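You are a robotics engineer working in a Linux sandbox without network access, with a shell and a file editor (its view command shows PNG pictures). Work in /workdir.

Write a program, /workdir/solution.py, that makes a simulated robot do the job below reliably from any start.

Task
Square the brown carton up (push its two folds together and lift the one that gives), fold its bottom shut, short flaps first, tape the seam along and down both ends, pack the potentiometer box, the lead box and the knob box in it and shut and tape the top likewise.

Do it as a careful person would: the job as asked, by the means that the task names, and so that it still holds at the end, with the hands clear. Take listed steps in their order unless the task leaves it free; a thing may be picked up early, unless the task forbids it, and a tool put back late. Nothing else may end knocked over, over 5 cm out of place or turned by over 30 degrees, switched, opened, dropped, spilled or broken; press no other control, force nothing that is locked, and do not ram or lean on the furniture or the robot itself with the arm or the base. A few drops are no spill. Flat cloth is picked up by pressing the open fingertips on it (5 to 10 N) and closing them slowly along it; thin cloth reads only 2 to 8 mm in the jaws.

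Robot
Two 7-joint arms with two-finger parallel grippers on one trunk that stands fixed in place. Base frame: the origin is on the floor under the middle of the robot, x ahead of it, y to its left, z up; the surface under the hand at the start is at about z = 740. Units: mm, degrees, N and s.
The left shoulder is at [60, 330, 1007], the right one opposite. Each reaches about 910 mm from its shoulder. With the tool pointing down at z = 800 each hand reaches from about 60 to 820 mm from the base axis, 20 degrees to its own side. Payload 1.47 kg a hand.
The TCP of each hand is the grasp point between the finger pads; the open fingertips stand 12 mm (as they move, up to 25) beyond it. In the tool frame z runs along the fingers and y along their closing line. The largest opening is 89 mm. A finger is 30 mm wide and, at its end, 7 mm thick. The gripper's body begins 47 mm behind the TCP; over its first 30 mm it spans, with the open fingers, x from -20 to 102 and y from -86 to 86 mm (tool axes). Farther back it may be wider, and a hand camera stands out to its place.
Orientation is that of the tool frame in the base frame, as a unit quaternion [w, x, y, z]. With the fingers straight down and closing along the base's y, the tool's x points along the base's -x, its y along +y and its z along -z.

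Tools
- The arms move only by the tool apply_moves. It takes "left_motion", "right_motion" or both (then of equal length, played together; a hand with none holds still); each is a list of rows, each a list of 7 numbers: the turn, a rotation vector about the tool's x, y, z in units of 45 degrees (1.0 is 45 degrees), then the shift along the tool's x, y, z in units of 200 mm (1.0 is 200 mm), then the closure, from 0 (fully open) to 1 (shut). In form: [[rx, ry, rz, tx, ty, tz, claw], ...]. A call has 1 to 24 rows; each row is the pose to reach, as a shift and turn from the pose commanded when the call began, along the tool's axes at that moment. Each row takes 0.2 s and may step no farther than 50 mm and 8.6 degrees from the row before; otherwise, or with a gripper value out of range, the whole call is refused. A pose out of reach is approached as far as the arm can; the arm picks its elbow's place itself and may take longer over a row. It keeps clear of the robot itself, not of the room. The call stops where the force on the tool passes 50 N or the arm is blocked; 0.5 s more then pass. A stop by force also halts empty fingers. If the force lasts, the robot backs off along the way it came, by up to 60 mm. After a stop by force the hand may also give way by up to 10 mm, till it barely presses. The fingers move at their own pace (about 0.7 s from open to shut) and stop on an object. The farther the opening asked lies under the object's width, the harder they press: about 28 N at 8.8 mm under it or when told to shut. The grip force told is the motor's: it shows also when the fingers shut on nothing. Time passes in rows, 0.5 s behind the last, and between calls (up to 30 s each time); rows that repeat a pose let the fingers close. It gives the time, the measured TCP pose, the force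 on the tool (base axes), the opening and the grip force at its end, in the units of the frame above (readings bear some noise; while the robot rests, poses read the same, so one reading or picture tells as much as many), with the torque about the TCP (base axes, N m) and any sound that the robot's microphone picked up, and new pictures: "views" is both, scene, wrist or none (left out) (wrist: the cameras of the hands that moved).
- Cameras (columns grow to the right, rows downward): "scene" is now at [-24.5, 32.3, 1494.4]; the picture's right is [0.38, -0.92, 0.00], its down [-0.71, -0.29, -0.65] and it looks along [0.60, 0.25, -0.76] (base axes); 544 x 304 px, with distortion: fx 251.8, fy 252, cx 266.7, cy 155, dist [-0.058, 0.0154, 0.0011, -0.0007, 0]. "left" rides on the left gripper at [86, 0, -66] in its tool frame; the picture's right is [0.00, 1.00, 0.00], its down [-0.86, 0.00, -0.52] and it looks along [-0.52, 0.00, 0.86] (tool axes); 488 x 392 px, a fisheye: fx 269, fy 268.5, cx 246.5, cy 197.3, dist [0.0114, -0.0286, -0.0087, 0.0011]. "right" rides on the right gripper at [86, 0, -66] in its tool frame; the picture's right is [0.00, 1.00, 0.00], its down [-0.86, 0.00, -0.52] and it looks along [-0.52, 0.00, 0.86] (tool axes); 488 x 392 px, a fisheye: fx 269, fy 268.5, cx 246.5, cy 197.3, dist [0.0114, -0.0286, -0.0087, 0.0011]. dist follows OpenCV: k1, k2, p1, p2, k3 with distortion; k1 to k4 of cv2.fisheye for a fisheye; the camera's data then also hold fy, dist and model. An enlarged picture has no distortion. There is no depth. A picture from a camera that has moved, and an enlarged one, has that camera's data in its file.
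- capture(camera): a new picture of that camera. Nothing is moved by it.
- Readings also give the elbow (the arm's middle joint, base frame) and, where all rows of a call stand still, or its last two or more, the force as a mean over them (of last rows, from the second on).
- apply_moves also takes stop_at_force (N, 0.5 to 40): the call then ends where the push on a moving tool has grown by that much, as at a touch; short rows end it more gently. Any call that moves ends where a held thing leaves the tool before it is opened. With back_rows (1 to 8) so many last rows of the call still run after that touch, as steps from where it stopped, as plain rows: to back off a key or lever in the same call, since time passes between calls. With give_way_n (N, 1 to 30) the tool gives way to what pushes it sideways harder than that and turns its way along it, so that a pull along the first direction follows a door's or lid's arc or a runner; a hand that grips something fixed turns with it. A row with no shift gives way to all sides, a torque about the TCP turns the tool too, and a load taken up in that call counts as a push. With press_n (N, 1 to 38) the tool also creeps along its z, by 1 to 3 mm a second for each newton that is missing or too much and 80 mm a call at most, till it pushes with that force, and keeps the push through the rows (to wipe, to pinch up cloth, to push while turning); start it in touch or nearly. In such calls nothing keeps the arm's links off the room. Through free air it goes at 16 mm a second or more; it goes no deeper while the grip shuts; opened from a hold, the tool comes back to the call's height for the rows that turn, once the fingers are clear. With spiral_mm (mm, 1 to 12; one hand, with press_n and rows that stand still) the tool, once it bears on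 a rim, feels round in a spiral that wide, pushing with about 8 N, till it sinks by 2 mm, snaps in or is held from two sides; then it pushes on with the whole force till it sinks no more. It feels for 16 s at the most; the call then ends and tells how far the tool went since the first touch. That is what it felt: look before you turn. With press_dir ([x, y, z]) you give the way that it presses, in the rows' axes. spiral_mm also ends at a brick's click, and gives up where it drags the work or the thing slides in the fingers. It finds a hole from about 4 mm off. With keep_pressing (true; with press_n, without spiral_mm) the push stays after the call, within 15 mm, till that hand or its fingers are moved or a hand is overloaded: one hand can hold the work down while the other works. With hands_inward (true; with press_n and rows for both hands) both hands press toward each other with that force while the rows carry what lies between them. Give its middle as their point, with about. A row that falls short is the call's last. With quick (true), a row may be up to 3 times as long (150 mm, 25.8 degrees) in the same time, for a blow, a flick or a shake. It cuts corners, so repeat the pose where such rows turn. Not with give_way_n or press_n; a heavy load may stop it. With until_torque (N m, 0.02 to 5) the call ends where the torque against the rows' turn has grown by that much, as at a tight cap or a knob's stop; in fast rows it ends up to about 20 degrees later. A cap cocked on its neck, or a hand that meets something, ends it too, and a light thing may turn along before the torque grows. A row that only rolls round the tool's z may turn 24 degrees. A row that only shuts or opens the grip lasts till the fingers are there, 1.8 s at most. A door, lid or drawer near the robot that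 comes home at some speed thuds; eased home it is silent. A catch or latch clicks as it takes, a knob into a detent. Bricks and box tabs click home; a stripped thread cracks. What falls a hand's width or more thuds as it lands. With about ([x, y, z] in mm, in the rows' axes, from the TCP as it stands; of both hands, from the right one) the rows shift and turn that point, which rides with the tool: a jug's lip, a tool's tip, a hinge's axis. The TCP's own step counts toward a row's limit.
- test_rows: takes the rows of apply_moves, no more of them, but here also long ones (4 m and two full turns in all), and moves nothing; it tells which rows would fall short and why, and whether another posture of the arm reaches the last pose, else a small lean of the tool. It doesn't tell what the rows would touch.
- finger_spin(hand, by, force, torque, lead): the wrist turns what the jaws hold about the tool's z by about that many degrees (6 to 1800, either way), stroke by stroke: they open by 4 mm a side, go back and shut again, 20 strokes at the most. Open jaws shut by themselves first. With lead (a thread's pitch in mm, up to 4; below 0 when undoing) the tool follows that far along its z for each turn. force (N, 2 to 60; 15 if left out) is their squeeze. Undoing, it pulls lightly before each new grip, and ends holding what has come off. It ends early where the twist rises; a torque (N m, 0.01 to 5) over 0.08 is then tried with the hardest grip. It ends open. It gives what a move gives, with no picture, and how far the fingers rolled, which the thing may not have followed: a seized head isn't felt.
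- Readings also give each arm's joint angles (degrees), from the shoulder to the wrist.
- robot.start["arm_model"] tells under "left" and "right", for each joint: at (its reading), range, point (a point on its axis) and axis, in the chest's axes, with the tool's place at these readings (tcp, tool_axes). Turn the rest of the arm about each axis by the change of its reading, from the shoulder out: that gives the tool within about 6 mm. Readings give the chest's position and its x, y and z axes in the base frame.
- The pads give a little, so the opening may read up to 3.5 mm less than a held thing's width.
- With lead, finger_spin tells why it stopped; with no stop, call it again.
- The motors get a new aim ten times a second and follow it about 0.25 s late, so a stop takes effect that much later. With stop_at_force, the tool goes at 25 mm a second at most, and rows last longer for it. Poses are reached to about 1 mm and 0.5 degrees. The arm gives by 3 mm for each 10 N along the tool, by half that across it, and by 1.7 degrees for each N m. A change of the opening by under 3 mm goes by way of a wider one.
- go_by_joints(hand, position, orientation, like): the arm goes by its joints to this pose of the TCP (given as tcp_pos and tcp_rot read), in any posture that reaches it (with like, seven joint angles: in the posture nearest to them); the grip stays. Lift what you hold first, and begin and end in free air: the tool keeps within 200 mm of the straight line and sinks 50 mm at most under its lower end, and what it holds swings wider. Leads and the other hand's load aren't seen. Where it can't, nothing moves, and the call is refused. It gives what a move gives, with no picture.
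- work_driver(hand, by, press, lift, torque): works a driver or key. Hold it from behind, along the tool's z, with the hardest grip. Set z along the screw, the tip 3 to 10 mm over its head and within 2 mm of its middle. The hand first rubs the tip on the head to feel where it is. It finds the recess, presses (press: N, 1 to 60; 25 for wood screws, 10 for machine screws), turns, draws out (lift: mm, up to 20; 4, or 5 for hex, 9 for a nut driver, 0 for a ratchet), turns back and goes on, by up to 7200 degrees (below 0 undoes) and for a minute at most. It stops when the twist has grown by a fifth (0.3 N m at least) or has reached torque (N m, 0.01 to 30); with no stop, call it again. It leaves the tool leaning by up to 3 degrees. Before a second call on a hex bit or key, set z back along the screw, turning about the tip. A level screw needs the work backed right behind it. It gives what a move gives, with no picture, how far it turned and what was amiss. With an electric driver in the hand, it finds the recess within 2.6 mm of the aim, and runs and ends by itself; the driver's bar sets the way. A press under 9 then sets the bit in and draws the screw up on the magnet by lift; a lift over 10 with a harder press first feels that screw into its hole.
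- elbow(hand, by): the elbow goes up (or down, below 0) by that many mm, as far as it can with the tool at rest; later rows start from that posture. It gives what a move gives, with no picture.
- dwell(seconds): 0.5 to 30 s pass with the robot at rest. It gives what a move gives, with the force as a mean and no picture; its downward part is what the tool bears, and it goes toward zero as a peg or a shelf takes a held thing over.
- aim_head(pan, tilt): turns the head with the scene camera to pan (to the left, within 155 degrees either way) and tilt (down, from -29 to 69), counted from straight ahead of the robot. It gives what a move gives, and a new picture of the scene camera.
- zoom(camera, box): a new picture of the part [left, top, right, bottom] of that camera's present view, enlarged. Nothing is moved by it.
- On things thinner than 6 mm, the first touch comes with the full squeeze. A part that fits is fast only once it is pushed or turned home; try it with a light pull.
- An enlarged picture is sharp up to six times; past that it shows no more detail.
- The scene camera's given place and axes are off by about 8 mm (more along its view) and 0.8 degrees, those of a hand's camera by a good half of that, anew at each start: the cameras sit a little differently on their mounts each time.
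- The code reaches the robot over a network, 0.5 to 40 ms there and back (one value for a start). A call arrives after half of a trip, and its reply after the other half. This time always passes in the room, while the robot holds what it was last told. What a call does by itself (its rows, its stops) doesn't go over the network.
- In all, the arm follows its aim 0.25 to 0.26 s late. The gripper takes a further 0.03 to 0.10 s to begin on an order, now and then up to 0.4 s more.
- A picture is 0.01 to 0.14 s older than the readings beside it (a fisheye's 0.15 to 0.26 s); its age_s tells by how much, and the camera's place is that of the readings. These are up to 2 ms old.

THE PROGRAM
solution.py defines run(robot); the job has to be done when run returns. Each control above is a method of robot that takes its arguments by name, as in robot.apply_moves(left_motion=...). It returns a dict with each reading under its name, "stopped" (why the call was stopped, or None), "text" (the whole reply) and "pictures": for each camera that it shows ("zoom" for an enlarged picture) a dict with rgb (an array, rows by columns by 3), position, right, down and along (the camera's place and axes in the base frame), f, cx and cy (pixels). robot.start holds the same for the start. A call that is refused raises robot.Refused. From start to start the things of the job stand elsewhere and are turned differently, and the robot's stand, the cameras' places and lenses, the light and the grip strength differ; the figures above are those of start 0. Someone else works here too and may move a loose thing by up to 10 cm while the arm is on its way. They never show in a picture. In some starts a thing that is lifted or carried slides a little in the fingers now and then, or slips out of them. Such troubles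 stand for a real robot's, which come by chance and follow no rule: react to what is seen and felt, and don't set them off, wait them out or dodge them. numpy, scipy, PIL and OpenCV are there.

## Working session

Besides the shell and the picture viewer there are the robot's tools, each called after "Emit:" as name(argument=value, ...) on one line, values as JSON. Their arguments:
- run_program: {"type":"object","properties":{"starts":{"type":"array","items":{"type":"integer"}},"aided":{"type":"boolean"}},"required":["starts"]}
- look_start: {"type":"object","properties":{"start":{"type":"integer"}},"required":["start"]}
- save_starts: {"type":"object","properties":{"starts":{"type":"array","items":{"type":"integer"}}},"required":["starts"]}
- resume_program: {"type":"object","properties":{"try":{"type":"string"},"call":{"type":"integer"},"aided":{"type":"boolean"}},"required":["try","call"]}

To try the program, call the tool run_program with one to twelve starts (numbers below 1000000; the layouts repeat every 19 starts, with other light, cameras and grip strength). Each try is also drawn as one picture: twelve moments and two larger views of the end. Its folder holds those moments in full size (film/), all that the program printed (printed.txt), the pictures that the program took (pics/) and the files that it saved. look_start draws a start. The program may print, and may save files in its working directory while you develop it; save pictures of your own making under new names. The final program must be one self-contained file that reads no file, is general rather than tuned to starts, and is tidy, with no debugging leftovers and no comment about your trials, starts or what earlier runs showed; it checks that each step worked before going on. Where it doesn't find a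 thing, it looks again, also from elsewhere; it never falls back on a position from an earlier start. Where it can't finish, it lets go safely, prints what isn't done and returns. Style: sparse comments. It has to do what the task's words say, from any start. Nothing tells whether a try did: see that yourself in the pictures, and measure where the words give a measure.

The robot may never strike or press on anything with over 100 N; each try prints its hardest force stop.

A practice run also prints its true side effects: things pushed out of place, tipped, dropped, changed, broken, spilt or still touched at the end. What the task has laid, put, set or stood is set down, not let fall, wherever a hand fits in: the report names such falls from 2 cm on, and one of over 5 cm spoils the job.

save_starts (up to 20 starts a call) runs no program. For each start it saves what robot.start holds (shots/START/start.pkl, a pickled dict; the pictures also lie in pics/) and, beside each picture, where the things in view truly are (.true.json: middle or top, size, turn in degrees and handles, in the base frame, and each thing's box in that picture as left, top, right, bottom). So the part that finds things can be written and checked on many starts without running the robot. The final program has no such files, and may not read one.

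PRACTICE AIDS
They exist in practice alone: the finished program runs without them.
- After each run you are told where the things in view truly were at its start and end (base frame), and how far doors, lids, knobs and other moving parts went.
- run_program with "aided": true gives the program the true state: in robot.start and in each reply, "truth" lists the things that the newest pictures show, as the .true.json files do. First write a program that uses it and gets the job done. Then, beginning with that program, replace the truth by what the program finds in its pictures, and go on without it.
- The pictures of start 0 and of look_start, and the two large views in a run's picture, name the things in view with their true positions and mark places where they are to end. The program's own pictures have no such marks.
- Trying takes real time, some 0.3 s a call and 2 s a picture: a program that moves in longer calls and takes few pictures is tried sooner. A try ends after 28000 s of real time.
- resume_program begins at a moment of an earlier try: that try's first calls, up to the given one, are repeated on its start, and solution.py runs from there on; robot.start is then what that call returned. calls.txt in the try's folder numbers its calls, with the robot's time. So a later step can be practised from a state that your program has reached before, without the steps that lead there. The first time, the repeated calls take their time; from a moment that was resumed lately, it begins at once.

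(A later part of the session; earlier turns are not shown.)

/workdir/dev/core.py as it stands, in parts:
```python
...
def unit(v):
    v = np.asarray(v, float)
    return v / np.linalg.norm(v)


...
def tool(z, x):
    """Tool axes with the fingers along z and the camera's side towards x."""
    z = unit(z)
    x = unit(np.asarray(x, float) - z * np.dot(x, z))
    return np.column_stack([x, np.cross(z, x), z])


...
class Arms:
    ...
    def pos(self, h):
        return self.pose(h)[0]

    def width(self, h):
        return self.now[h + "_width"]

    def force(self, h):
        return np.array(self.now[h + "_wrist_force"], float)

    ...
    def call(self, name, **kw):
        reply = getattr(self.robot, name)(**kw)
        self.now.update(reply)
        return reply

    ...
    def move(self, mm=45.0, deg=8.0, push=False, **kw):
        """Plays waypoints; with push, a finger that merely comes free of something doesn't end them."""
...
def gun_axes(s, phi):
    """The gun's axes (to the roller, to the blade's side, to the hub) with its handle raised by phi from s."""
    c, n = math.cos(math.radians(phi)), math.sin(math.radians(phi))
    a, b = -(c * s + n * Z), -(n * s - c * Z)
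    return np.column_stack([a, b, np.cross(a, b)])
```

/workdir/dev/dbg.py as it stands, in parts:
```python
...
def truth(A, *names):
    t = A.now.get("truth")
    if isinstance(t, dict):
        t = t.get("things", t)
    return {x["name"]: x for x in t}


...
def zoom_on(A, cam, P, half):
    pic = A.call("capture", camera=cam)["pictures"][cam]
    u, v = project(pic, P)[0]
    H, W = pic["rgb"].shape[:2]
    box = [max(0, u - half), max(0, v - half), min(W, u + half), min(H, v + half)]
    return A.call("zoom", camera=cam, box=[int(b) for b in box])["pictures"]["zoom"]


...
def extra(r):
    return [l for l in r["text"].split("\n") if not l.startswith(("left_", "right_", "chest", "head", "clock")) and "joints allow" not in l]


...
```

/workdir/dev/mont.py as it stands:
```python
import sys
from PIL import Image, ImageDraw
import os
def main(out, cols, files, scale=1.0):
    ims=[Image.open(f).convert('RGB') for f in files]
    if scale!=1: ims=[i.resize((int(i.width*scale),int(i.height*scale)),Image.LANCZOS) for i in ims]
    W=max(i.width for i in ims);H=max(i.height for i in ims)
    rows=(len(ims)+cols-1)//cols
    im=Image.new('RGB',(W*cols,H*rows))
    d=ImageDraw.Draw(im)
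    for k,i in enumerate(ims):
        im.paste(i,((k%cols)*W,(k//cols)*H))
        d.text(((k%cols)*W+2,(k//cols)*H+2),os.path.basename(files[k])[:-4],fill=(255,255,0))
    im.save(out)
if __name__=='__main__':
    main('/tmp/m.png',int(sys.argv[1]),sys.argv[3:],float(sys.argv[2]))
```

Emit:
run_program(starts=[17], aided=true)

```text
start 17: the program ran to its end; ended at 29 s after 13 calls; force stops 0; side effects: carton left is still touched; carton left bottom is still touched; carton left top is still touched; tape gun is still touched; picture: runs/014_start17/film.png
truly, at the start (base frame, mm): brown carton middle [468.0, 87.0, 742.0], turned -90.0 degrees; potentiometer box middle [353.0, 400.0, 760.0], turned 176.0 degrees; brown carton inside top [423.0, 87.0, 818.0], turned -90.0 degrees; lead box middle [492.0, 354.0, 760.0], turned 102.0 degrees; knob box middle [649.0, 271.0, 760.0], turned 50.0 degrees; brown carton back wall middle [468.0, -62.0, 751.0], turned to 178.0 degrees (shut 90.0, open 0.0); brown carton back bottom flap middle [379.0, -62.0, 751.0], turned to 0.0 degrees (shut 90.0, open 0.0); brown carton back top flap middle [557.0, -62.0, 751.0], turned to 0.0 degrees (shut 90.0, open 0.0); brown carton left wall middle [468.0, 123.0, 748.0], turned to 2.0 degrees (shut 90.0, open 0.0); brown carton front bottom flap middle [379.0, 87.0, 742.0], turned to 0.0 degrees (shut 90.0, open 0.0); brown carton front top flap middle [557.0, 87.0, 742.0], turned to 0.0 degrees (shut 90.0, open 0.0); brown carton left bottom flap middle [383.0, 123.0, 748.0], turned to 0.0 degrees (shut 90.0, open 0.0); brown carton left top flap middle [553.0, 123.0, 748.0], turned to 0.0 degrees (shut 90.0, open 0.0); red tape gun middle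 [497.0, -324.0, 769.0], turned 10.0 degrees; carton leaflet middle [847.0, 13.0, 873.0], turned -90.0 degrees
truly, at the end (base frame, mm): brown carton middle [469.0, 87.0, 742.0], turned -90.0 degrees; potentiometer box middle [353.0, 400.0, 760.0], turned 176.0 degrees; brown carton inside top [424.0, 87.0, 818.0], turned -90.0 degrees; lead box middle [492.0, 354.0, 760.0], turned 102.0 degrees; knob box middle [649.0, 271.0, 760.0], turned 50.0 degrees; brown carton left wall middle [469.0, 122.0, 748.0], turned to 2.0 degrees (shut 90.0, open 0.0); brown carton left bottom flap middle [384.0, 122.0, 748.0], turned to 0.0 degrees (shut 90.0, open 0.0); brown carton left top flap middle [554.0, 122.0, 748.0], turned to 0.0 degrees (shut 90.0, open 0.0); red tape gun middle [549.0, -183.0, 913.0], turned 28.0 degrees; brown carton front bottom flap middle [380.0, 87.0, 742.0], turned to 0.1 degrees (shut 90.0, open 0.0); brown carton front top flap middle [558.0, 87.0, 742.0], turned to 0.1 degrees (shut 90.0, open 0.0); brown carton back wall middle [469.0, -63.0, 751.0], turned to 178.0 degrees (shut 90.0, open 0.0); brown carton back bottom flap middle [380.0, -63.0, 751.0], turned to 0.0 degrees (shut 90.0, open 0.0); brown carton back top flap middle [558.0, -63.0, 751.0], turned to 0.0 degrees (shut 90.0, open 0.0); carton leaflet middle [847.0, 13.0, 873.0], turned -90.0 degrees
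truly, parts that move: brown carton back wall turns from 90 (shut) to 0 (open) degrees: 178 at the start, 178 to 178 on the way, 178 at the end; brown carton back bottom flap turns from 90 (shut) to 0 (open) degrees: 0 at the start, 0 to 0 on the way, 0 at the end; brown carton back top flap turns from 90 (shut) to 0 (open) degrees: 0 at the start, 0 to 0 on the way, 0 at the end; brown carton left wall turns from 90 (shut) to 0 (open) degrees: 2 at the start, 2 to 2 on the way, 2 at the end; brown carton front bottom flap turns from 90 (shut) to 0 (open) degrees: 0 at the start, 0 to 0.1 on the way, 0.1 at the end; brown carton front top flap turns from 90 (shut) to 0 (open) degrees: 0 at the start, 0 to 0.1 on the way, 0.1 at the end; brown carton left bottom flap turns from 90 (shut) to 0 (open) degrees: 0 at the start, 0 to 0 on the way, 0 at the end; brown carton left top flap turns from 90 (shut) to 0 (open) degrees: 0 at the start, 0 to 0 on the way, 0 at the end
[-35. -11.  31. 140.   8.  50. 161.] 0.062450186987577753
[-32.7 -11.1  29.2 140.4   7.4  49.5 161.1]
grip t=11.4 | l p=[391.6, 456.4, 1081.8] e=[0.1, 0.0, 0.0]/0.0 F=[-0.3, 0.1, 0.3] w=88.9 | r p=[447.6, -349.1, 773.6] e=[-0.9, 0.7, 0.6]/0.3 F=[-0.2, 0.2, 1.0] w=22.1
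27.7 []
lift t=16.3 | l p=[391.6, 456.3, 1081.8] e=[0.1, -0.1, 0.0]/0.0 F=[-0.5, 0.1, 0.3] w=88.9 | r p=[449.1, -349.9, 972.3] e=[0.6, -0.1, -0.7]/0.2 F=[0.1, 0.5, -4.3] w=22.1
[-0.13, 0.33, 0.01] [-33.6 -17.6  28.  131.9   9.1  64.2 159.2]
[  4.  -1.   3. 161. -21. -72.   7.] 0.14317153394731275
[111.5 -76.5 -74.1 162.2  15.7 -67.8 -80.9]
there t=22.5 | l p=[391.6, 456.4, 1081.8] e=[0.1, 0.0, 0.0]/0.0 F=[-0.3, 0.4, 0.8] w=88.9 | r p=[512.0, -182.2, 1078.3] e=[0.1, 0.4, -0.4]/0.4 F=[-0.1, 0.2, -3.3] w=22.1
[0.03, 0.2, -0.01]
left t=27.1 | l p=[469.3, 140.9, 764.4] e=[0.0, 0.0, 0.0]/0.0 F=[-0.9, 1.5, 2.7] w=89.0 | r p=[512.1, -182.7, 1078.5] e=[0.2, -0.1, -0.2]/0.4 F=[0.6, 0.0, -3.3] w=22.1 STOP stopped in row 1 (left hand): the force on the tool changed by as much as was asked; the commanded pose now lies on the row's line, as far along as the tool got
```

```bash
cd /workdir; cat runs/014_start17/calls.txt | tail -4
cat > dev/e1.py <<'E'


def run(robot):
    A = Arms(robot)
    print("arm_model" in robot.start)
    tp, tR = np.array([-194., 34.5, 4]), tool(-Z, -X)
    def hand(p, R):
        return p + R @ tp, R @ tR
    s = unit([-0.5, 1, 0])
    P = np.array([500., -150, 752.7 + 12])
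    A.move(left=[(A.cmd["left"][0] - 6 * Z,)], mm=2)
    A.call("dwell", seconds=1)
    F0, T0 = A.force("right"), np.array(A.now["right_wrist_torque"])
    def go(d, z, phi, mm=4, pic=False):
        w = hand(P + d * s + z * Z, gun_axes(s, phi))
        r = A.move(right=[w, w, w, w], mm=mm, deg=3)
        F = A.force("right") - F0
        g = truth(A).get("red tape gun", {})
        print("d %d z %d phi %d: Fs %.1f Fz %.1f T %.2f w %.1f" % (d, z, phi, F @ s, F[2], (np.array(A.now["right_wrist_torque"]) - T0) @ w[1][:, 2], A.width("right")), np.round(A.pos("right") - w[0], 1), extra(r))
        if pic:
            zoom_on(A, "left", P + d * s + z * Z - 15 * s, 55)
            print([(t["name"], t.get("centre"), t.get("size")) for t in A.now["truth"] if "tape" in t["name"]])
    go(0, 4, 90, pic=True)
    for z in (0, -2, -4, -6):
        go(0, z, 90)
    for d in (10, 20, 40, 70, 100):
        go(d, -6, 90, pic=d in (40, 100))
    go(100, 20, 90, pic=True)
    go(120, 20, 90, pic=True)
    go(120, 20, 120, pic=True)
    go(120, 20, 140, pic=True)
    go(120, 20, 155, pic=True)
    go(140, 30, 155, pic=True)
    zoom_on(A, "scene", P + 50 * s, 40)
E
cat dev/core.py dev/kin.py dev/dbg.py dev/e1.py > solution.py
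```

```text
10 27.1 s apply_moves
11 29.0 s apply_moves
12 29.0 s capture
13 29.0 s zoom
```

Emit:
resume_program(try="014_start17", call=11, aided=true)

```text
start 17: the program ran to its end; ended at 72 s after 39 calls; force stops 0; side effects: carton left is still touched; carton left bottom is still touched; carton left top is still touched; tape gun is still touched; picture: runs/015_start17/film.png
truly, at the start (base frame, mm): brown carton middle [468.0, 87.0, 742.0], turned -90.0 degrees; potentiometer box middle [353.0, 400.0, 760.0], turned 176.0 degrees; brown carton inside top [423.0, 87.0, 818.0], turned -90.0 degrees; lead box middle [492.0, 354.0, 760.0], turned 102.0 degrees; knob box middle [649.0, 271.0, 760.0], turned 50.0 degrees; brown carton back wall middle [468.0, -62.0, 751.0], turned to 178.0 degrees (shut 90.0, open 0.0); brown carton back bottom flap middle [379.0, -62.0, 751.0], turned to 0.0 degrees (shut 90.0, open 0.0); brown carton back top flap middle [557.0, -62.0, 751.0], turned to 0.0 degrees (shut 90.0, open 0.0); brown carton left wall middle [468.0, 123.0, 748.0], turned to 2.0 degrees (shut 90.0, open 0.0); brown carton front bottom flap middle [379.0, 87.0, 742.0], turned to 0.0 degrees (shut 90.0, open 0.0); brown carton front top flap middle [557.0, 87.0, 742.0], turned to 0.0 degrees (shut 90.0, open 0.0); brown carton left bottom flap middle [383.0, 123.0, 748.0], turned to 0.0 degrees (shut 90.0, open 0.0); brown carton left top flap middle [553.0, 123.0, 748.0], turned to 0.0 degrees (shut 90.0, open 0.0); red tape gun middle [497.0, -324.0, 769.0], turned 10.0 degrees; carton leaflet middle [847.0, 13.0, 873.0], turned -90.0 degrees
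truly, at the end (base frame, mm): brown carton middle [470.0, 86.0, 743.0], turned -90.0 degrees; potentiometer box middle [353.0, 400.0, 760.0], turned 176.0 degrees; brown carton inside top [425.0, 86.0, 819.0], turned -90.0 degrees; lead box middle [492.0, 354.0, 760.0], turned 102.0 degrees; brown carton left wall middle [470.0, 122.0, 749.0], turned to 2.0 degrees (shut 90.0, open 0.0); brown carton left bottom flap middle [385.0, 122.0, 749.0], turned to 0.1 degrees (shut 90.0, open 0.0); brown carton left top flap middle [555.0, 121.0, 749.0], turned to 0.0 degrees (shut 90.0, open 0.0); red tape gun middle [529.0, -149.0, 826.0], turned 81.0 degrees; brown carton front top flap middle [559.0, 86.0, 743.0], turned to 0.2 degrees (shut 90.0, open 0.0); brown carton front bottom flap middle [381.0, 87.0, 743.0], turned to 0.1 degrees (shut 90.0, open 0.0); brown carton back top flap middle [558.0, -64.0, 750.0], turned to 0.3 degrees (shut 90.0, open 0.0); brown carton back wall middle [470.0, -63.0, 750.0], turned to 178.0 degrees (shut 90.0, open 0.0); brown carton back bottom flap middle [381.0, -63.0, 751.0], turned to 0.0 degrees (shut 90.0, open 0.0); carton leaflet middle [847.0, 13.0, 873.0], turned -90.0 degrees; red plug middle [553.0, -633.0, 746.0], turned -90.0 degrees
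truly, parts that move: brown carton back wall turns from 90 (shut) to 0 (open) degrees: 178 at the start, 178 to 178 on the way, 178 at the end; brown carton back bottom flap turns from 90 (shut) to 0 (open) degrees: 0 at the start, 0 to 0 on the way, 0 at the end; brown carton back top flap turns from 90 (shut) to 0 (open) degrees: 0 at the start, 0 to 0.5 on the way, 0.3 at the end; brown carton left wall turns from 90 (shut) to 0 (open) degrees: 2 at the start, 2 to 2 on the way, 2 at the end; brown carton front bottom flap turns from 90 (shut) to 0 (open) degrees: 0 at the start, 0 to 0.1 on the way, 0.1 at the end; brown carton front top flap turns from 90 (shut) to 0 (open) degrees: 0 at the start, 0 to 0.2 on the way, 0.2 at the end; brown carton left bottom flap turns from 90 (shut) to 0 (open) degrees: 0 at the start, 0 to 0.1 on the way, 0.1 at the end; brown carton left top flap turns from 90 (shut) to 0 (open) degrees: 0 at the start, 0 to 0 on the way, 0 at the end
True
d 0 z 4 phi 90: Fs -0.2 Fz 0.6 T 0.00 w 22.0 [-1.5  0.2  0.3] []
[('red tape gun', [545.0, -184.0, 907.0], [307.0, 125.0, 58.0])]
d 0 z 0 phi 90: Fs -0.7 Fz -0.4 T 0.06 w 22.0 [-2.1  0.  -1.1] []
d 0 z -2 phi 90: Fs -0.2 Fz 0.9 T 0.01 w 22.0 [-2.4  0.2 -0.9] []
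d 0 z -4 phi 90: Fs -1.1 Fz 0.4 T 0.01 w 22.0 [-2.2 -0.2 -0.7] []
d 0 z -6 phi 90: Fs -0.6 Fz 0.1 T 0.03 w 22.0 [-2.4  0.  -0.7] []
d 10 z -6 phi 90: Fs -0.4 Fz 0.1 T 0.00 w 22.0 [-2.2 -0.8 -0.3] []
d 20 z -6 phi 90: Fs -0.5 Fz 0.7 T 0.04 w 22.0 [-2.8 -1.2 -0.6] []
d 40 z -6 phi 90: Fs -0.5 Fz 1.3 T 0.03 w 22.0 [-2.1 -0.5  0.1] []
[('red tape gun', [527.0, -149.0, 897.0], [307.0, 125.0, 58.0])]
d 70 z -6 phi 90: Fs -0.2 Fz -0.4 T 0.04 w 22.0 [-2.2 -0.2  0.2] []
d 100 z -6 phi 90: Fs -0.4 Fz 0.4 T 0.04 w 22.0 [-1.6  0.  -0.4] []
[('red tape gun', [500.0, -95.0, 896.0], [307.0, 125.0, 58.0])]
d 100 z 20 phi 90: Fs -0.2 Fz 0.6 T 0.01 w 22.0 [-2.1  0.  -0.5] []
[('red tape gun', [500.0, -95.0, 922.0], [307.0, 125.0, 58.0])]
d 120 z 20 phi 90: Fs -0.8 Fz 0.0 T 0.00 w 22.0 [-1.6 -0.5 -0.7] []
[('red tape gun', [492.0, -77.0, 922.0], [307.0, 125.0, 58.0])]
d 120 z 20 phi 120: Fs -0.2 Fz 0.6 T -0.13 w 22.0 [-2.9 -0.6  0.3] []
[('red tape gun', [518.0, -133.0, 878.0], [307.0, 125.0, 58.0])]
d 120 z 20 phi 140: Fs -2.1 Fz 7.6 T 0.03 w 22.0 [-2.7 -0.9  3.7] []
[('red tape gun', [530.0, -155.0, 838.0], [307.0, 125.0, 58.0])]
d 120 z 20 phi 155: Fs -14.2 Fz 40.4 T 1.12 w 23.1 [-0.4 -6.8 23.8] []
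[('red tape gun', [537.0, -166.0, 826.0], [307.0, 125.0, 58.0])]
d 140 z 30 phi 155: Fs -0.5 Fz 11.3 T 0.64 w 24.0 [  2.4 -10.1  11.2] ['the right forearm leant on something, up to 36 N', 'stops so far: 1', 'stopped in row 4 (right hand): the arm was blocked (forearm on something outside); the commanded pose is now the measured one']
[('red tape gun', [529.0, -149.0, 826.0], [307.0, 125.0, 58.0])]
```

```bash
cd /workdir; ls; ls dev; ls runs; ls runs/015_start17 runs/015_start17/pics
```

```text
dev
pics
runs
shots
solution.py
start0
core.py
dbg.py
e1.py
exp_square.py
kin.py
last.sh
mont.py
off.py
002_start17
003_start17
004_start3
005_start17
006_start17
007_start17
008_start10
009_start17
010_start17
011_start17
012_start17
013_start17
014_start17
015_start17
runs/015_start17:
calls.txt
film
film.png
pics
printed.txt
solution.py

runs/015_start17/pics:
020_left.json
020_left.png
021_zoom.json
021_zoom.png
031_left.json
031_left.png
032_zoom.json
032_zoom.png
036_left.json
036_left.png
037_zoom.json
037_zoom.png
040_left.json
040_left.png
041_zoom.json
041_zoom.png
043_left.json
043_left.png
044_zoom.json
044_zoom.png
048_left.json
048_left.png
049_zoom.json
049_zoom.png
052_left.json
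052_left.png
053_zoom.json
053_zoom.png
055_left.json
055_left.png
056_zoom.json
056_zoom.png
058_left.json
058_left.png
059_zoom.json
059_zoom.png
060_scene.json
060_scene.png
061_zoom.json
061_zoom.png
```

```bash
cd /workdir; cat dev/core.py dev/kin.py dev/dbg.py dev/e1.py
```

```text
import math
import re

import cv2
import numpy as np
from scipy.spatial.transform import Rotation as Rot

HANDS = ("left", "right")
X, Y, Z = np.eye(3)


class Failed(Exception):
    pass


def unit(v):
    v = np.asarray(v, float)
    return v / np.linalg.norm(v)


def turn(axis, deg):
    return Rot.from_rotvec(unit(axis) * math.radians(deg)).as_matrix()


def tool(z, x):
    """Tool axes with the fingers along z and the camera's side towards x."""
    z = unit(z)
    x = unit(np.asarray(x, float) - z * np.dot(x, z))
    return np.column_stack([x, np.cross(z, x), z])


def from_quat(q):
    return Rot.from_quat([q[1], q[2], q[3], q[0]]).as_matrix()


def to_quat(R):
    q = Rot.from_matrix(R).as_quat()
    return [float(q[3]), float(q[0]), float(q[1]), float(q[2])]


def rotvec(R):
    return Rot.from_matrix(R).as_rotvec(degrees=True)


class Arms:
    def __init__(self, robot):
        self.robot = robot
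        self.now = dict(robot.start)
        self.cmd = {h: self.pose(h) for h in HANDS}
        self.claw = {h: 0.0 if self.width(h) > 80 else 1.0 for h in HANDS}

    def pose(self, h):
        return np.array(self.now[h + "_tcp_pos"], float), from_quat(self.now[h + "_tcp_rot"])

    def pos(self, h):
        return self.pose(h)[0]

    def width(self, h):
        return self.now[h + "_width"]

    def force(self, h):
        return np.array(self.now[h + "_wrist_force"], float)

    def joints(self, h):
        return np.array(self.now[h + "_joint angles"], float)

    def call(self, name, **kw):
        reply = getattr(self.robot, name)(**kw)
        self.now.update(reply)
        return reply

    def steps(self, paths, mm, deg):
        """Cuts waypoints (position, axes, closure; None keeps) into rows that both hands share."""
        last = {h: (*self.cmd[h], self.claw[h]) for h in paths}
        out = {h: [] for h in paths}
        for i in range(max(len(p) for p in paths.values())):
            goal, n = {}, 1
            for h, path in paths.items():
                w = tuple(path[i]) + (None,) * 3 if i < len(path) else (None,) * 3
                goal[h] = tuple(last[h][k] if w[k] is None else w[k] for k in range(3))
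                far = np.linalg.norm(goal[h][0] - last[h][0]) / mm
                wide = np.linalg.norm(rotvec(last[h][1].T @ goal[h][1])) / deg
                n = max(n, math.ceil(max(far, wide) - 1e-6))
            for h in paths:
                (p0, R0, _), (p1, R1, c) = last[h], goal[h]
                v = rotvec(R0.T @ R1)
                for k in range(1, n + 1):
                    R = R0 @ Rot.from_rotvec(v * k / n, degrees=True).as_matrix()
                    out[h].append((p0 + (p1 - p0) * k / n, R, c))
                last[h] = goal[h]
        return out

    def rows(self, h, poses):
        p0, R0 = self.cmd[h]
        return [[*map(float, rotvec(R0.T @ R) / 45), *map(float, R0.T @ (p - p0) / 200), float(c)]
                for p, R, c in poses]

    def move(self, mm=45.0, deg=8.0, push=False, **kw):
        """Plays waypoints; with push, a finger that merely comes free of something doesn't end them."""
        poses = self.steps({h: kw.pop(h) for h in HANDS if h in kw}, mm, deg)
        total, i = len(next(iter(poses.values()))), 0
        size = math.ceil(total / math.ceil(total / 22))
        while i < total:
            reply = self.call("apply_moves", **{h + "_motion": self.rows(h, poses[h][i:i + size]) for h in poses}, **kw)
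            why = reply["stopped"]
            for h in poses:
                p, R, self.claw[h] = poses[h][i:i + size][-1]
                self.cmd[h] = self.pose(h) if why or "press_n" in kw or "give_way_n" in kw else (p, R)
            if why and push and "held thing" in why:
                i += int(re.search(r"row (\d+)", why).group(1)) - 1
                rest = {h: poses[h][i:] for h in poses}
                return self.move(mm, deg, push, **rest, **kw)
            if why:
                break
            i += size
        return reply


def tip(width):
    """How far the fingertips stand beyond the TCP at this opening."""
    return math.sqrt(3600 - (width / 2 - 6) ** 2) - 34.3


def closure(width):
    return 1 - width / 89


def gun_axes(s, phi):
    """The gun's axes (to the roller, to the blade's side, to the hub) with its handle raised by phi from s."""
    c, n = math.cos(math.radians(phi)), math.sin(math.radians(phi))
    a, b = -(c * s + n * Z), -(n * s - c * Z)
    return np.column_stack([a, b, np.cross(a, b)])


class Chain:
    """One arm's kinematics in the base frame."""

    def __init__(self, start, h):
        m = start["arm_model"][h]
        o, C = np.array(start["chest position"], float), np.array(start["chest axes"], float).T
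        self.at = np.array(m["at"], float)
        self.lo, self.hi = np.array(m["range"], float).T
        self.point = np.array(m["point"]) @ C.T + o
        self.axis = np.array([unit(C @ a) for a in np.array(m["axis"], float)])
        self.tcp = C @ np.array(m["tcp"]) + o
        self.axes = Rot.from_matrix(C @ np.array(m["tool_axes"]).T).as_matrix()

    def forward(self, q):
        R, t = np.eye(3), np.zeros(3)
        points, axes = [], []
        turns = Rot.from_rotvec(self.axis * np.radians(q - self.at)[:, None]).as_matrix()
        for p, a, Q in zip(self.point, self.axis, turns):
            points.append(R @ p + t)
            axes.append(R @ a)
            t = R @ (p - Q @ p) + t
            R = R @ Q
        return R @ self.tcp + t, R @ self.axes, np.array(points), np.array(axes)

    def inverse(self, p, R, q, rounds=60, rest=None):
        q = np.array(q, float)
        for _ in range(rounds):
            p1, R1, points, axes = self.forward(q)
            e = np.r_[(p - p1) / 300, np.radians(rotvec(R @ R1.T))]
            if np.linalg.norm(e) < 1e-3 and rest is None:
                break
            J = np.r_[np.cross(axes, p1 - points).T / 300, axes.T]
            G = J.T @ np.linalg.inv(J @ J.T + 1e-3 * np.eye(6))
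            dq = G @ e
            if rest is not None:
                dq += (np.eye(7) - G @ J) @ np.radians(rest - q) * 0.1
            dq = np.degrees(dq)
            q = np.clip(q + dq * min(1, 15 / (np.abs(dq).max() + 1e-9)), self.lo + 1, self.hi - 1)
        p1, R1, _, _ = self.forward(q)
        return q, np.linalg.norm(p - p1) + 5 * np.linalg.norm(rotvec(R @ R1.T))


def show(A, tag, r=None):
    s = tag + " t=%.1f" % A.now["clock"]
    for h in HANDS:
        p, R = A.pose(h)
        s += " | %s p=%s e=%s/%.1f F=%s w=%.1f" % (h[0], np.round(p, 1).tolist(), np.round(p - A.cmd[h][0], 1).tolist(),
            np.linalg.norm(rotvec(R.T @ A.cmd[h][1])), A.force(h).tolist(), A.width(h))
    if r is not None and r.get("stopped"):
        s += " STOP " + str(r["stopped"])
    print(s)


def truth(A, *names):
    t = A.now.get("truth")
    if isinstance(t, dict):
        t = t.get("things", t)
    return {x["name"]: x for x in t}


def cam_pose(target, along, dist, xhint):
    """Tool pose whose camera looks along `along` at target from dist."""
    a = unit(along)
    up = unit(np.asarray(xhint, float) - a * np.dot(xhint, a))
    z = 0.856 * a + 0.517 * up
    x = -0.517 * a + 0.856 * up
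    R = tool(z, x)
    cam = np.asarray(target, float) - a * dist
    return cam - R @ np.array([86., 0, -66]), R


def project(pic, P):
    P = np.atleast_2d(np.asarray(P, float)) - pic["position"]
    c = np.stack([P @ pic["right"], P @ pic["down"], P @ pic["along"]], 1)
    fy = pic.get("fy", pic["f"])
    m = pic.get("model")
    if m == "fisheye":
        r = np.hypot(c[:, 0], c[:, 1]) + 1e-9
        t = np.arctan2(r, c[:, 2])
        k = pic["dist"]
        s = t * (1 + k[0] * t**2 + k[1] * t**4 + k[2] * t**6 + k[3] * t**8) / r
        x, y = c[:, 0] * s, c[:, 1] * s
    else:
        x, y = c[:, 0] / c[:, 2], c[:, 1] / c[:, 2]
        if m == "radial":
            k1, k2, p1, p2, k3 = pic["dist"]
            r2 = x * x + y * y
            s = 1 + k1 * r2 + k2 * r2**2 + k3 * r2**3
            x, y = x * s + 2 * p1 * x * y + p2 * (r2 + 2 * x * x), y * s + p1 * (r2 + 2 * y * y) + 2 * p2 * x * y
    return np.stack([pic["cx"] + pic["f"] * x, pic["cy"] + fy * y], 1)


def zoom_on(A, cam, P, half):
    pic = A.call("capture", camera=cam)["pictures"][cam]
    u, v = project(pic, P)[0]
    H, W = pic["rgb"].shape[:2]
    box = [max(0, u - half), max(0, v - half), min(W, u + half), min(H, v + half)]
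    return A.call("zoom", camera=cam, box=[int(b) for b in box])["pictures"]["zoom"]


def by_joints(A, h, p, R, like=None):
    kw = {} if like is None else {"like": [float(v) for v in like]}
    r = A.call("go_by_joints", hand=h, position=[float(v) for v in p], orientation=to_quat(R), **kw)
    A.cmd[h] = (np.array(p, float), R)
    return r


def extra(r):
    return [l for l in r["text"].split("\n") if not l.startswith(("left_", "right_", "chest", "head", "clock")) and "joints allow" not in l]


def parts(A, tag=""):
    T = truth(A)
    s = tag
    for n, t in sorted(T.items()):
        if "now" in t:
            s += " %s=%.0f" % ("".join(w[0] for w in n.split()[2:]).replace("bb", "Bb").replace("bt", "Bt"), t["now"])
    c = T.get("brown carton")
    if c:
        s += " carton %s yaw %s tilt %s z %s" % (c["centre"], c["yaw"], c["tilt"], c["foot_top_z"])
    print(s)


def snap(A, tag="", cam="scene"):
    A.call("capture", camera=cam)
    parts(A, tag)


def posture(K, p, R, seed):
    return K.inverse(p, R, np.array(seed, float), rest=np.array(seed, float))


def look(A, K, h, t, along, dist, xh, half, seeds=None):
    p, R = cam_pose(t, along, dist, xh)
    best = None
    for s in seeds or ([0, 10, 0, 110, 0, 60, 0], [30, 10, 0, 110, 0, 60, 120], [30, 10, 0, 110, 0, 60, -120], [40, 0, 0, 130, 60, 60, 0], [40, 0, 0, 130, -60, 60, 0], [-30, 0, 0, 130, 60, 60, 0]):
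        q, e = posture(K[h], p + 80 * Z, R, s)
        if best is None or e < best[1] - 1:
            best = q, e
    A.move(**{h: [(A.cmd[h][0] * [1, 1, 0] + max(A.cmd[h][0][2], 950) * Z,)]})
    by_joints(A, h, p + 80 * Z, R, best[0])
    r = A.move(**{h: [(p,), (p,), (p,)]})
    show(A, "look", r)
    return zoom_on(A, h, t, half)


def run(robot):
    A = Arms(robot)
    print("arm_model" in robot.start)
    tp, tR = np.array([-194., 34.5, 4]), tool(-Z, -X)
    def hand(p, R):
        return p + R @ tp, R @ tR
    s = unit([-0.5, 1, 0])
    P = np.array([500., -150, 752.7 + 12])
    A.move(left=[(A.cmd["left"][0] - 6 * Z,)], mm=2)
    A.call("dwell", seconds=1)
    F0, T0 = A.force("right"), np.array(A.now["right_wrist_torque"])
    def go(d, z, phi, mm=4, pic=False):
        w = hand(P + d * s + z * Z, gun_axes(s, phi))
        r = A.move(right=[w, w, w, w], mm=mm, deg=3)
        F = A.force("right") - F0
        g = truth(A).get("red tape gun", {})
        print("d %d z %d phi %d: Fs %.1f Fz %.1f T %.2f w %.1f" % (d, z, phi, F @ s, F[2], (np.array(A.now["right_wrist_torque"]) - T0) @ w[1][:, 2], A.width("right")), np.round(A.pos("right") - w[0], 1), extra(r))
        if pic:
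            zoom_on(A, "left", P + d * s + z * Z - 15 * s, 55)
            print([(t["name"], t.get("centre"), t.get("size")) for t in A.now["truth"] if "tape" in t["name"]])
    go(0, 4, 90, pic=True)
    for z in (0, -2, -4, -6):
        go(0, z, 90)
    for d in (10, 20, 40, 70, 100):
        go(d, -6, 90, pic=d in (40, 100))
    go(100, 20, 90, pic=True)
    go(120, 20, 90, pic=True)
    go(120, 20, 120, pic=True)
    go(120, 20, 140, pic=True)
    go(120, 20, 155, pic=True)
    go(140, 30, 155, pic=True)
    zoom_on(A, "scene", P + 50 * s, 40)
```

```bash
cd /workdir; cat runs/015_start17/printed.txt; python3 dev/mont.py 3 0.6 runs/015_start17/pics/*_zoom.png
```

```text
True
d 0 z 4 phi 90: Fs -0.2 Fz 0.6 T 0.00 w 22.0 [-1.5  0.2  0.3] []
[('red tape gun', [545.0, -184.0, 907.0], [307.0, 125.0, 58.0])]
d 0 z 0 phi 90: Fs -0.7 Fz -0.4 T 0.06 w 22.0 [-2.1  0.  -1.1] []
d 0 z -2 phi 90: Fs -0.2 Fz 0.9 T 0.01 w 22.0 [-2.4  0.2 -0.9] []
d 0 z -4 phi 90: Fs -1.1 Fz 0.4 T 0.01 w 22.0 [-2.2 -0.2 -0.7] []
d 0 z -6 phi 90: Fs -0.6 Fz 0.1 T 0.03 w 22.0 [-2.4  0.  -0.7] []
d 10 z -6 phi 90: Fs -0.4 Fz 0.1 T 0.00 w 22.0 [-2.2 -0.8 -0.3] []
d 20 z -6 phi 90: Fs -0.5 Fz 0.7 T 0.04 w 22.0 [-2.8 -1.2 -0.6] []
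d 40 z -6 phi 90: Fs -0.5 Fz 1.3 T 0.03 w 22.0 [-2.1 -0.5  0.1] []
[('red tape gun', [527.0, -149.0, 897.0], [307.0, 125.0, 58.0])]
d 70 z -6 phi 90: Fs -0.2 Fz -0.4 T 0.04 w 22.0 [-2.2 -0.2  0.2] []
d 100 z -6 phi 90: Fs -0.4 Fz 0.4 T 0.04 w 22.0 [-1.6  0.  -0.4] []
[('red tape gun', [500.0, -95.0, 896.0], [307.0, 125.0, 58.0])]
d 100 z 20 phi 90: Fs -0.2 Fz 0.6 T 0.01 w 22.0 [-2.1  0.  -0.5] []
[('red tape gun', [500.0, -95.0, 922.0], [307.0, 125.0, 58.0])]
d 120 z 20 phi 90: Fs -0.8 Fz 0.0 T 0.00 w 22.0 [-1.6 -0.5 -0.7] []
[('red tape gun', [492.0, -77.0, 922.0], [307.0, 125.0, 58.0])]
d 120 z 20 phi 120: Fs -0.2 Fz 0.6 T -0.13 w 22.0 [-2.9 -0.6  0.3] []
[('red tape gun', [518.0, -133.0, 878.0], [307.0, 125.0, 58.0])]
d 120 z 20 phi 140: Fs -2.1 Fz 7.6 T 0.03 w 22.0 [-2.7 -0.9  3.7] []
[('red tape gun', [530.0, -155.0, 838.0], [307.0, 125.0, 58.0])]
d 120 z 20 phi 155: Fs -14.2 Fz 40.4 T 1.12 w 23.1 [-0.4 -6.8 23.8] []
[('red tape gun', [537.0, -166.0, 826.0], [307.0, 125.0, 58.0])]
d 140 z 30 phi 155: Fs -0.5 Fz 11.3 T 0.64 w 24.0 [  2.4 -10.1  11.2] ['the right forearm leant on something, up to 36 N', 'stops so far: 1', 'stopped in row 4 (right hand): the arm was blocked (forearm on something outside); the commanded pose is now the measured one']
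[('red tape gun', [529.0, -149.0, 826.0], [307.0, 125.0, 58.0])]
```

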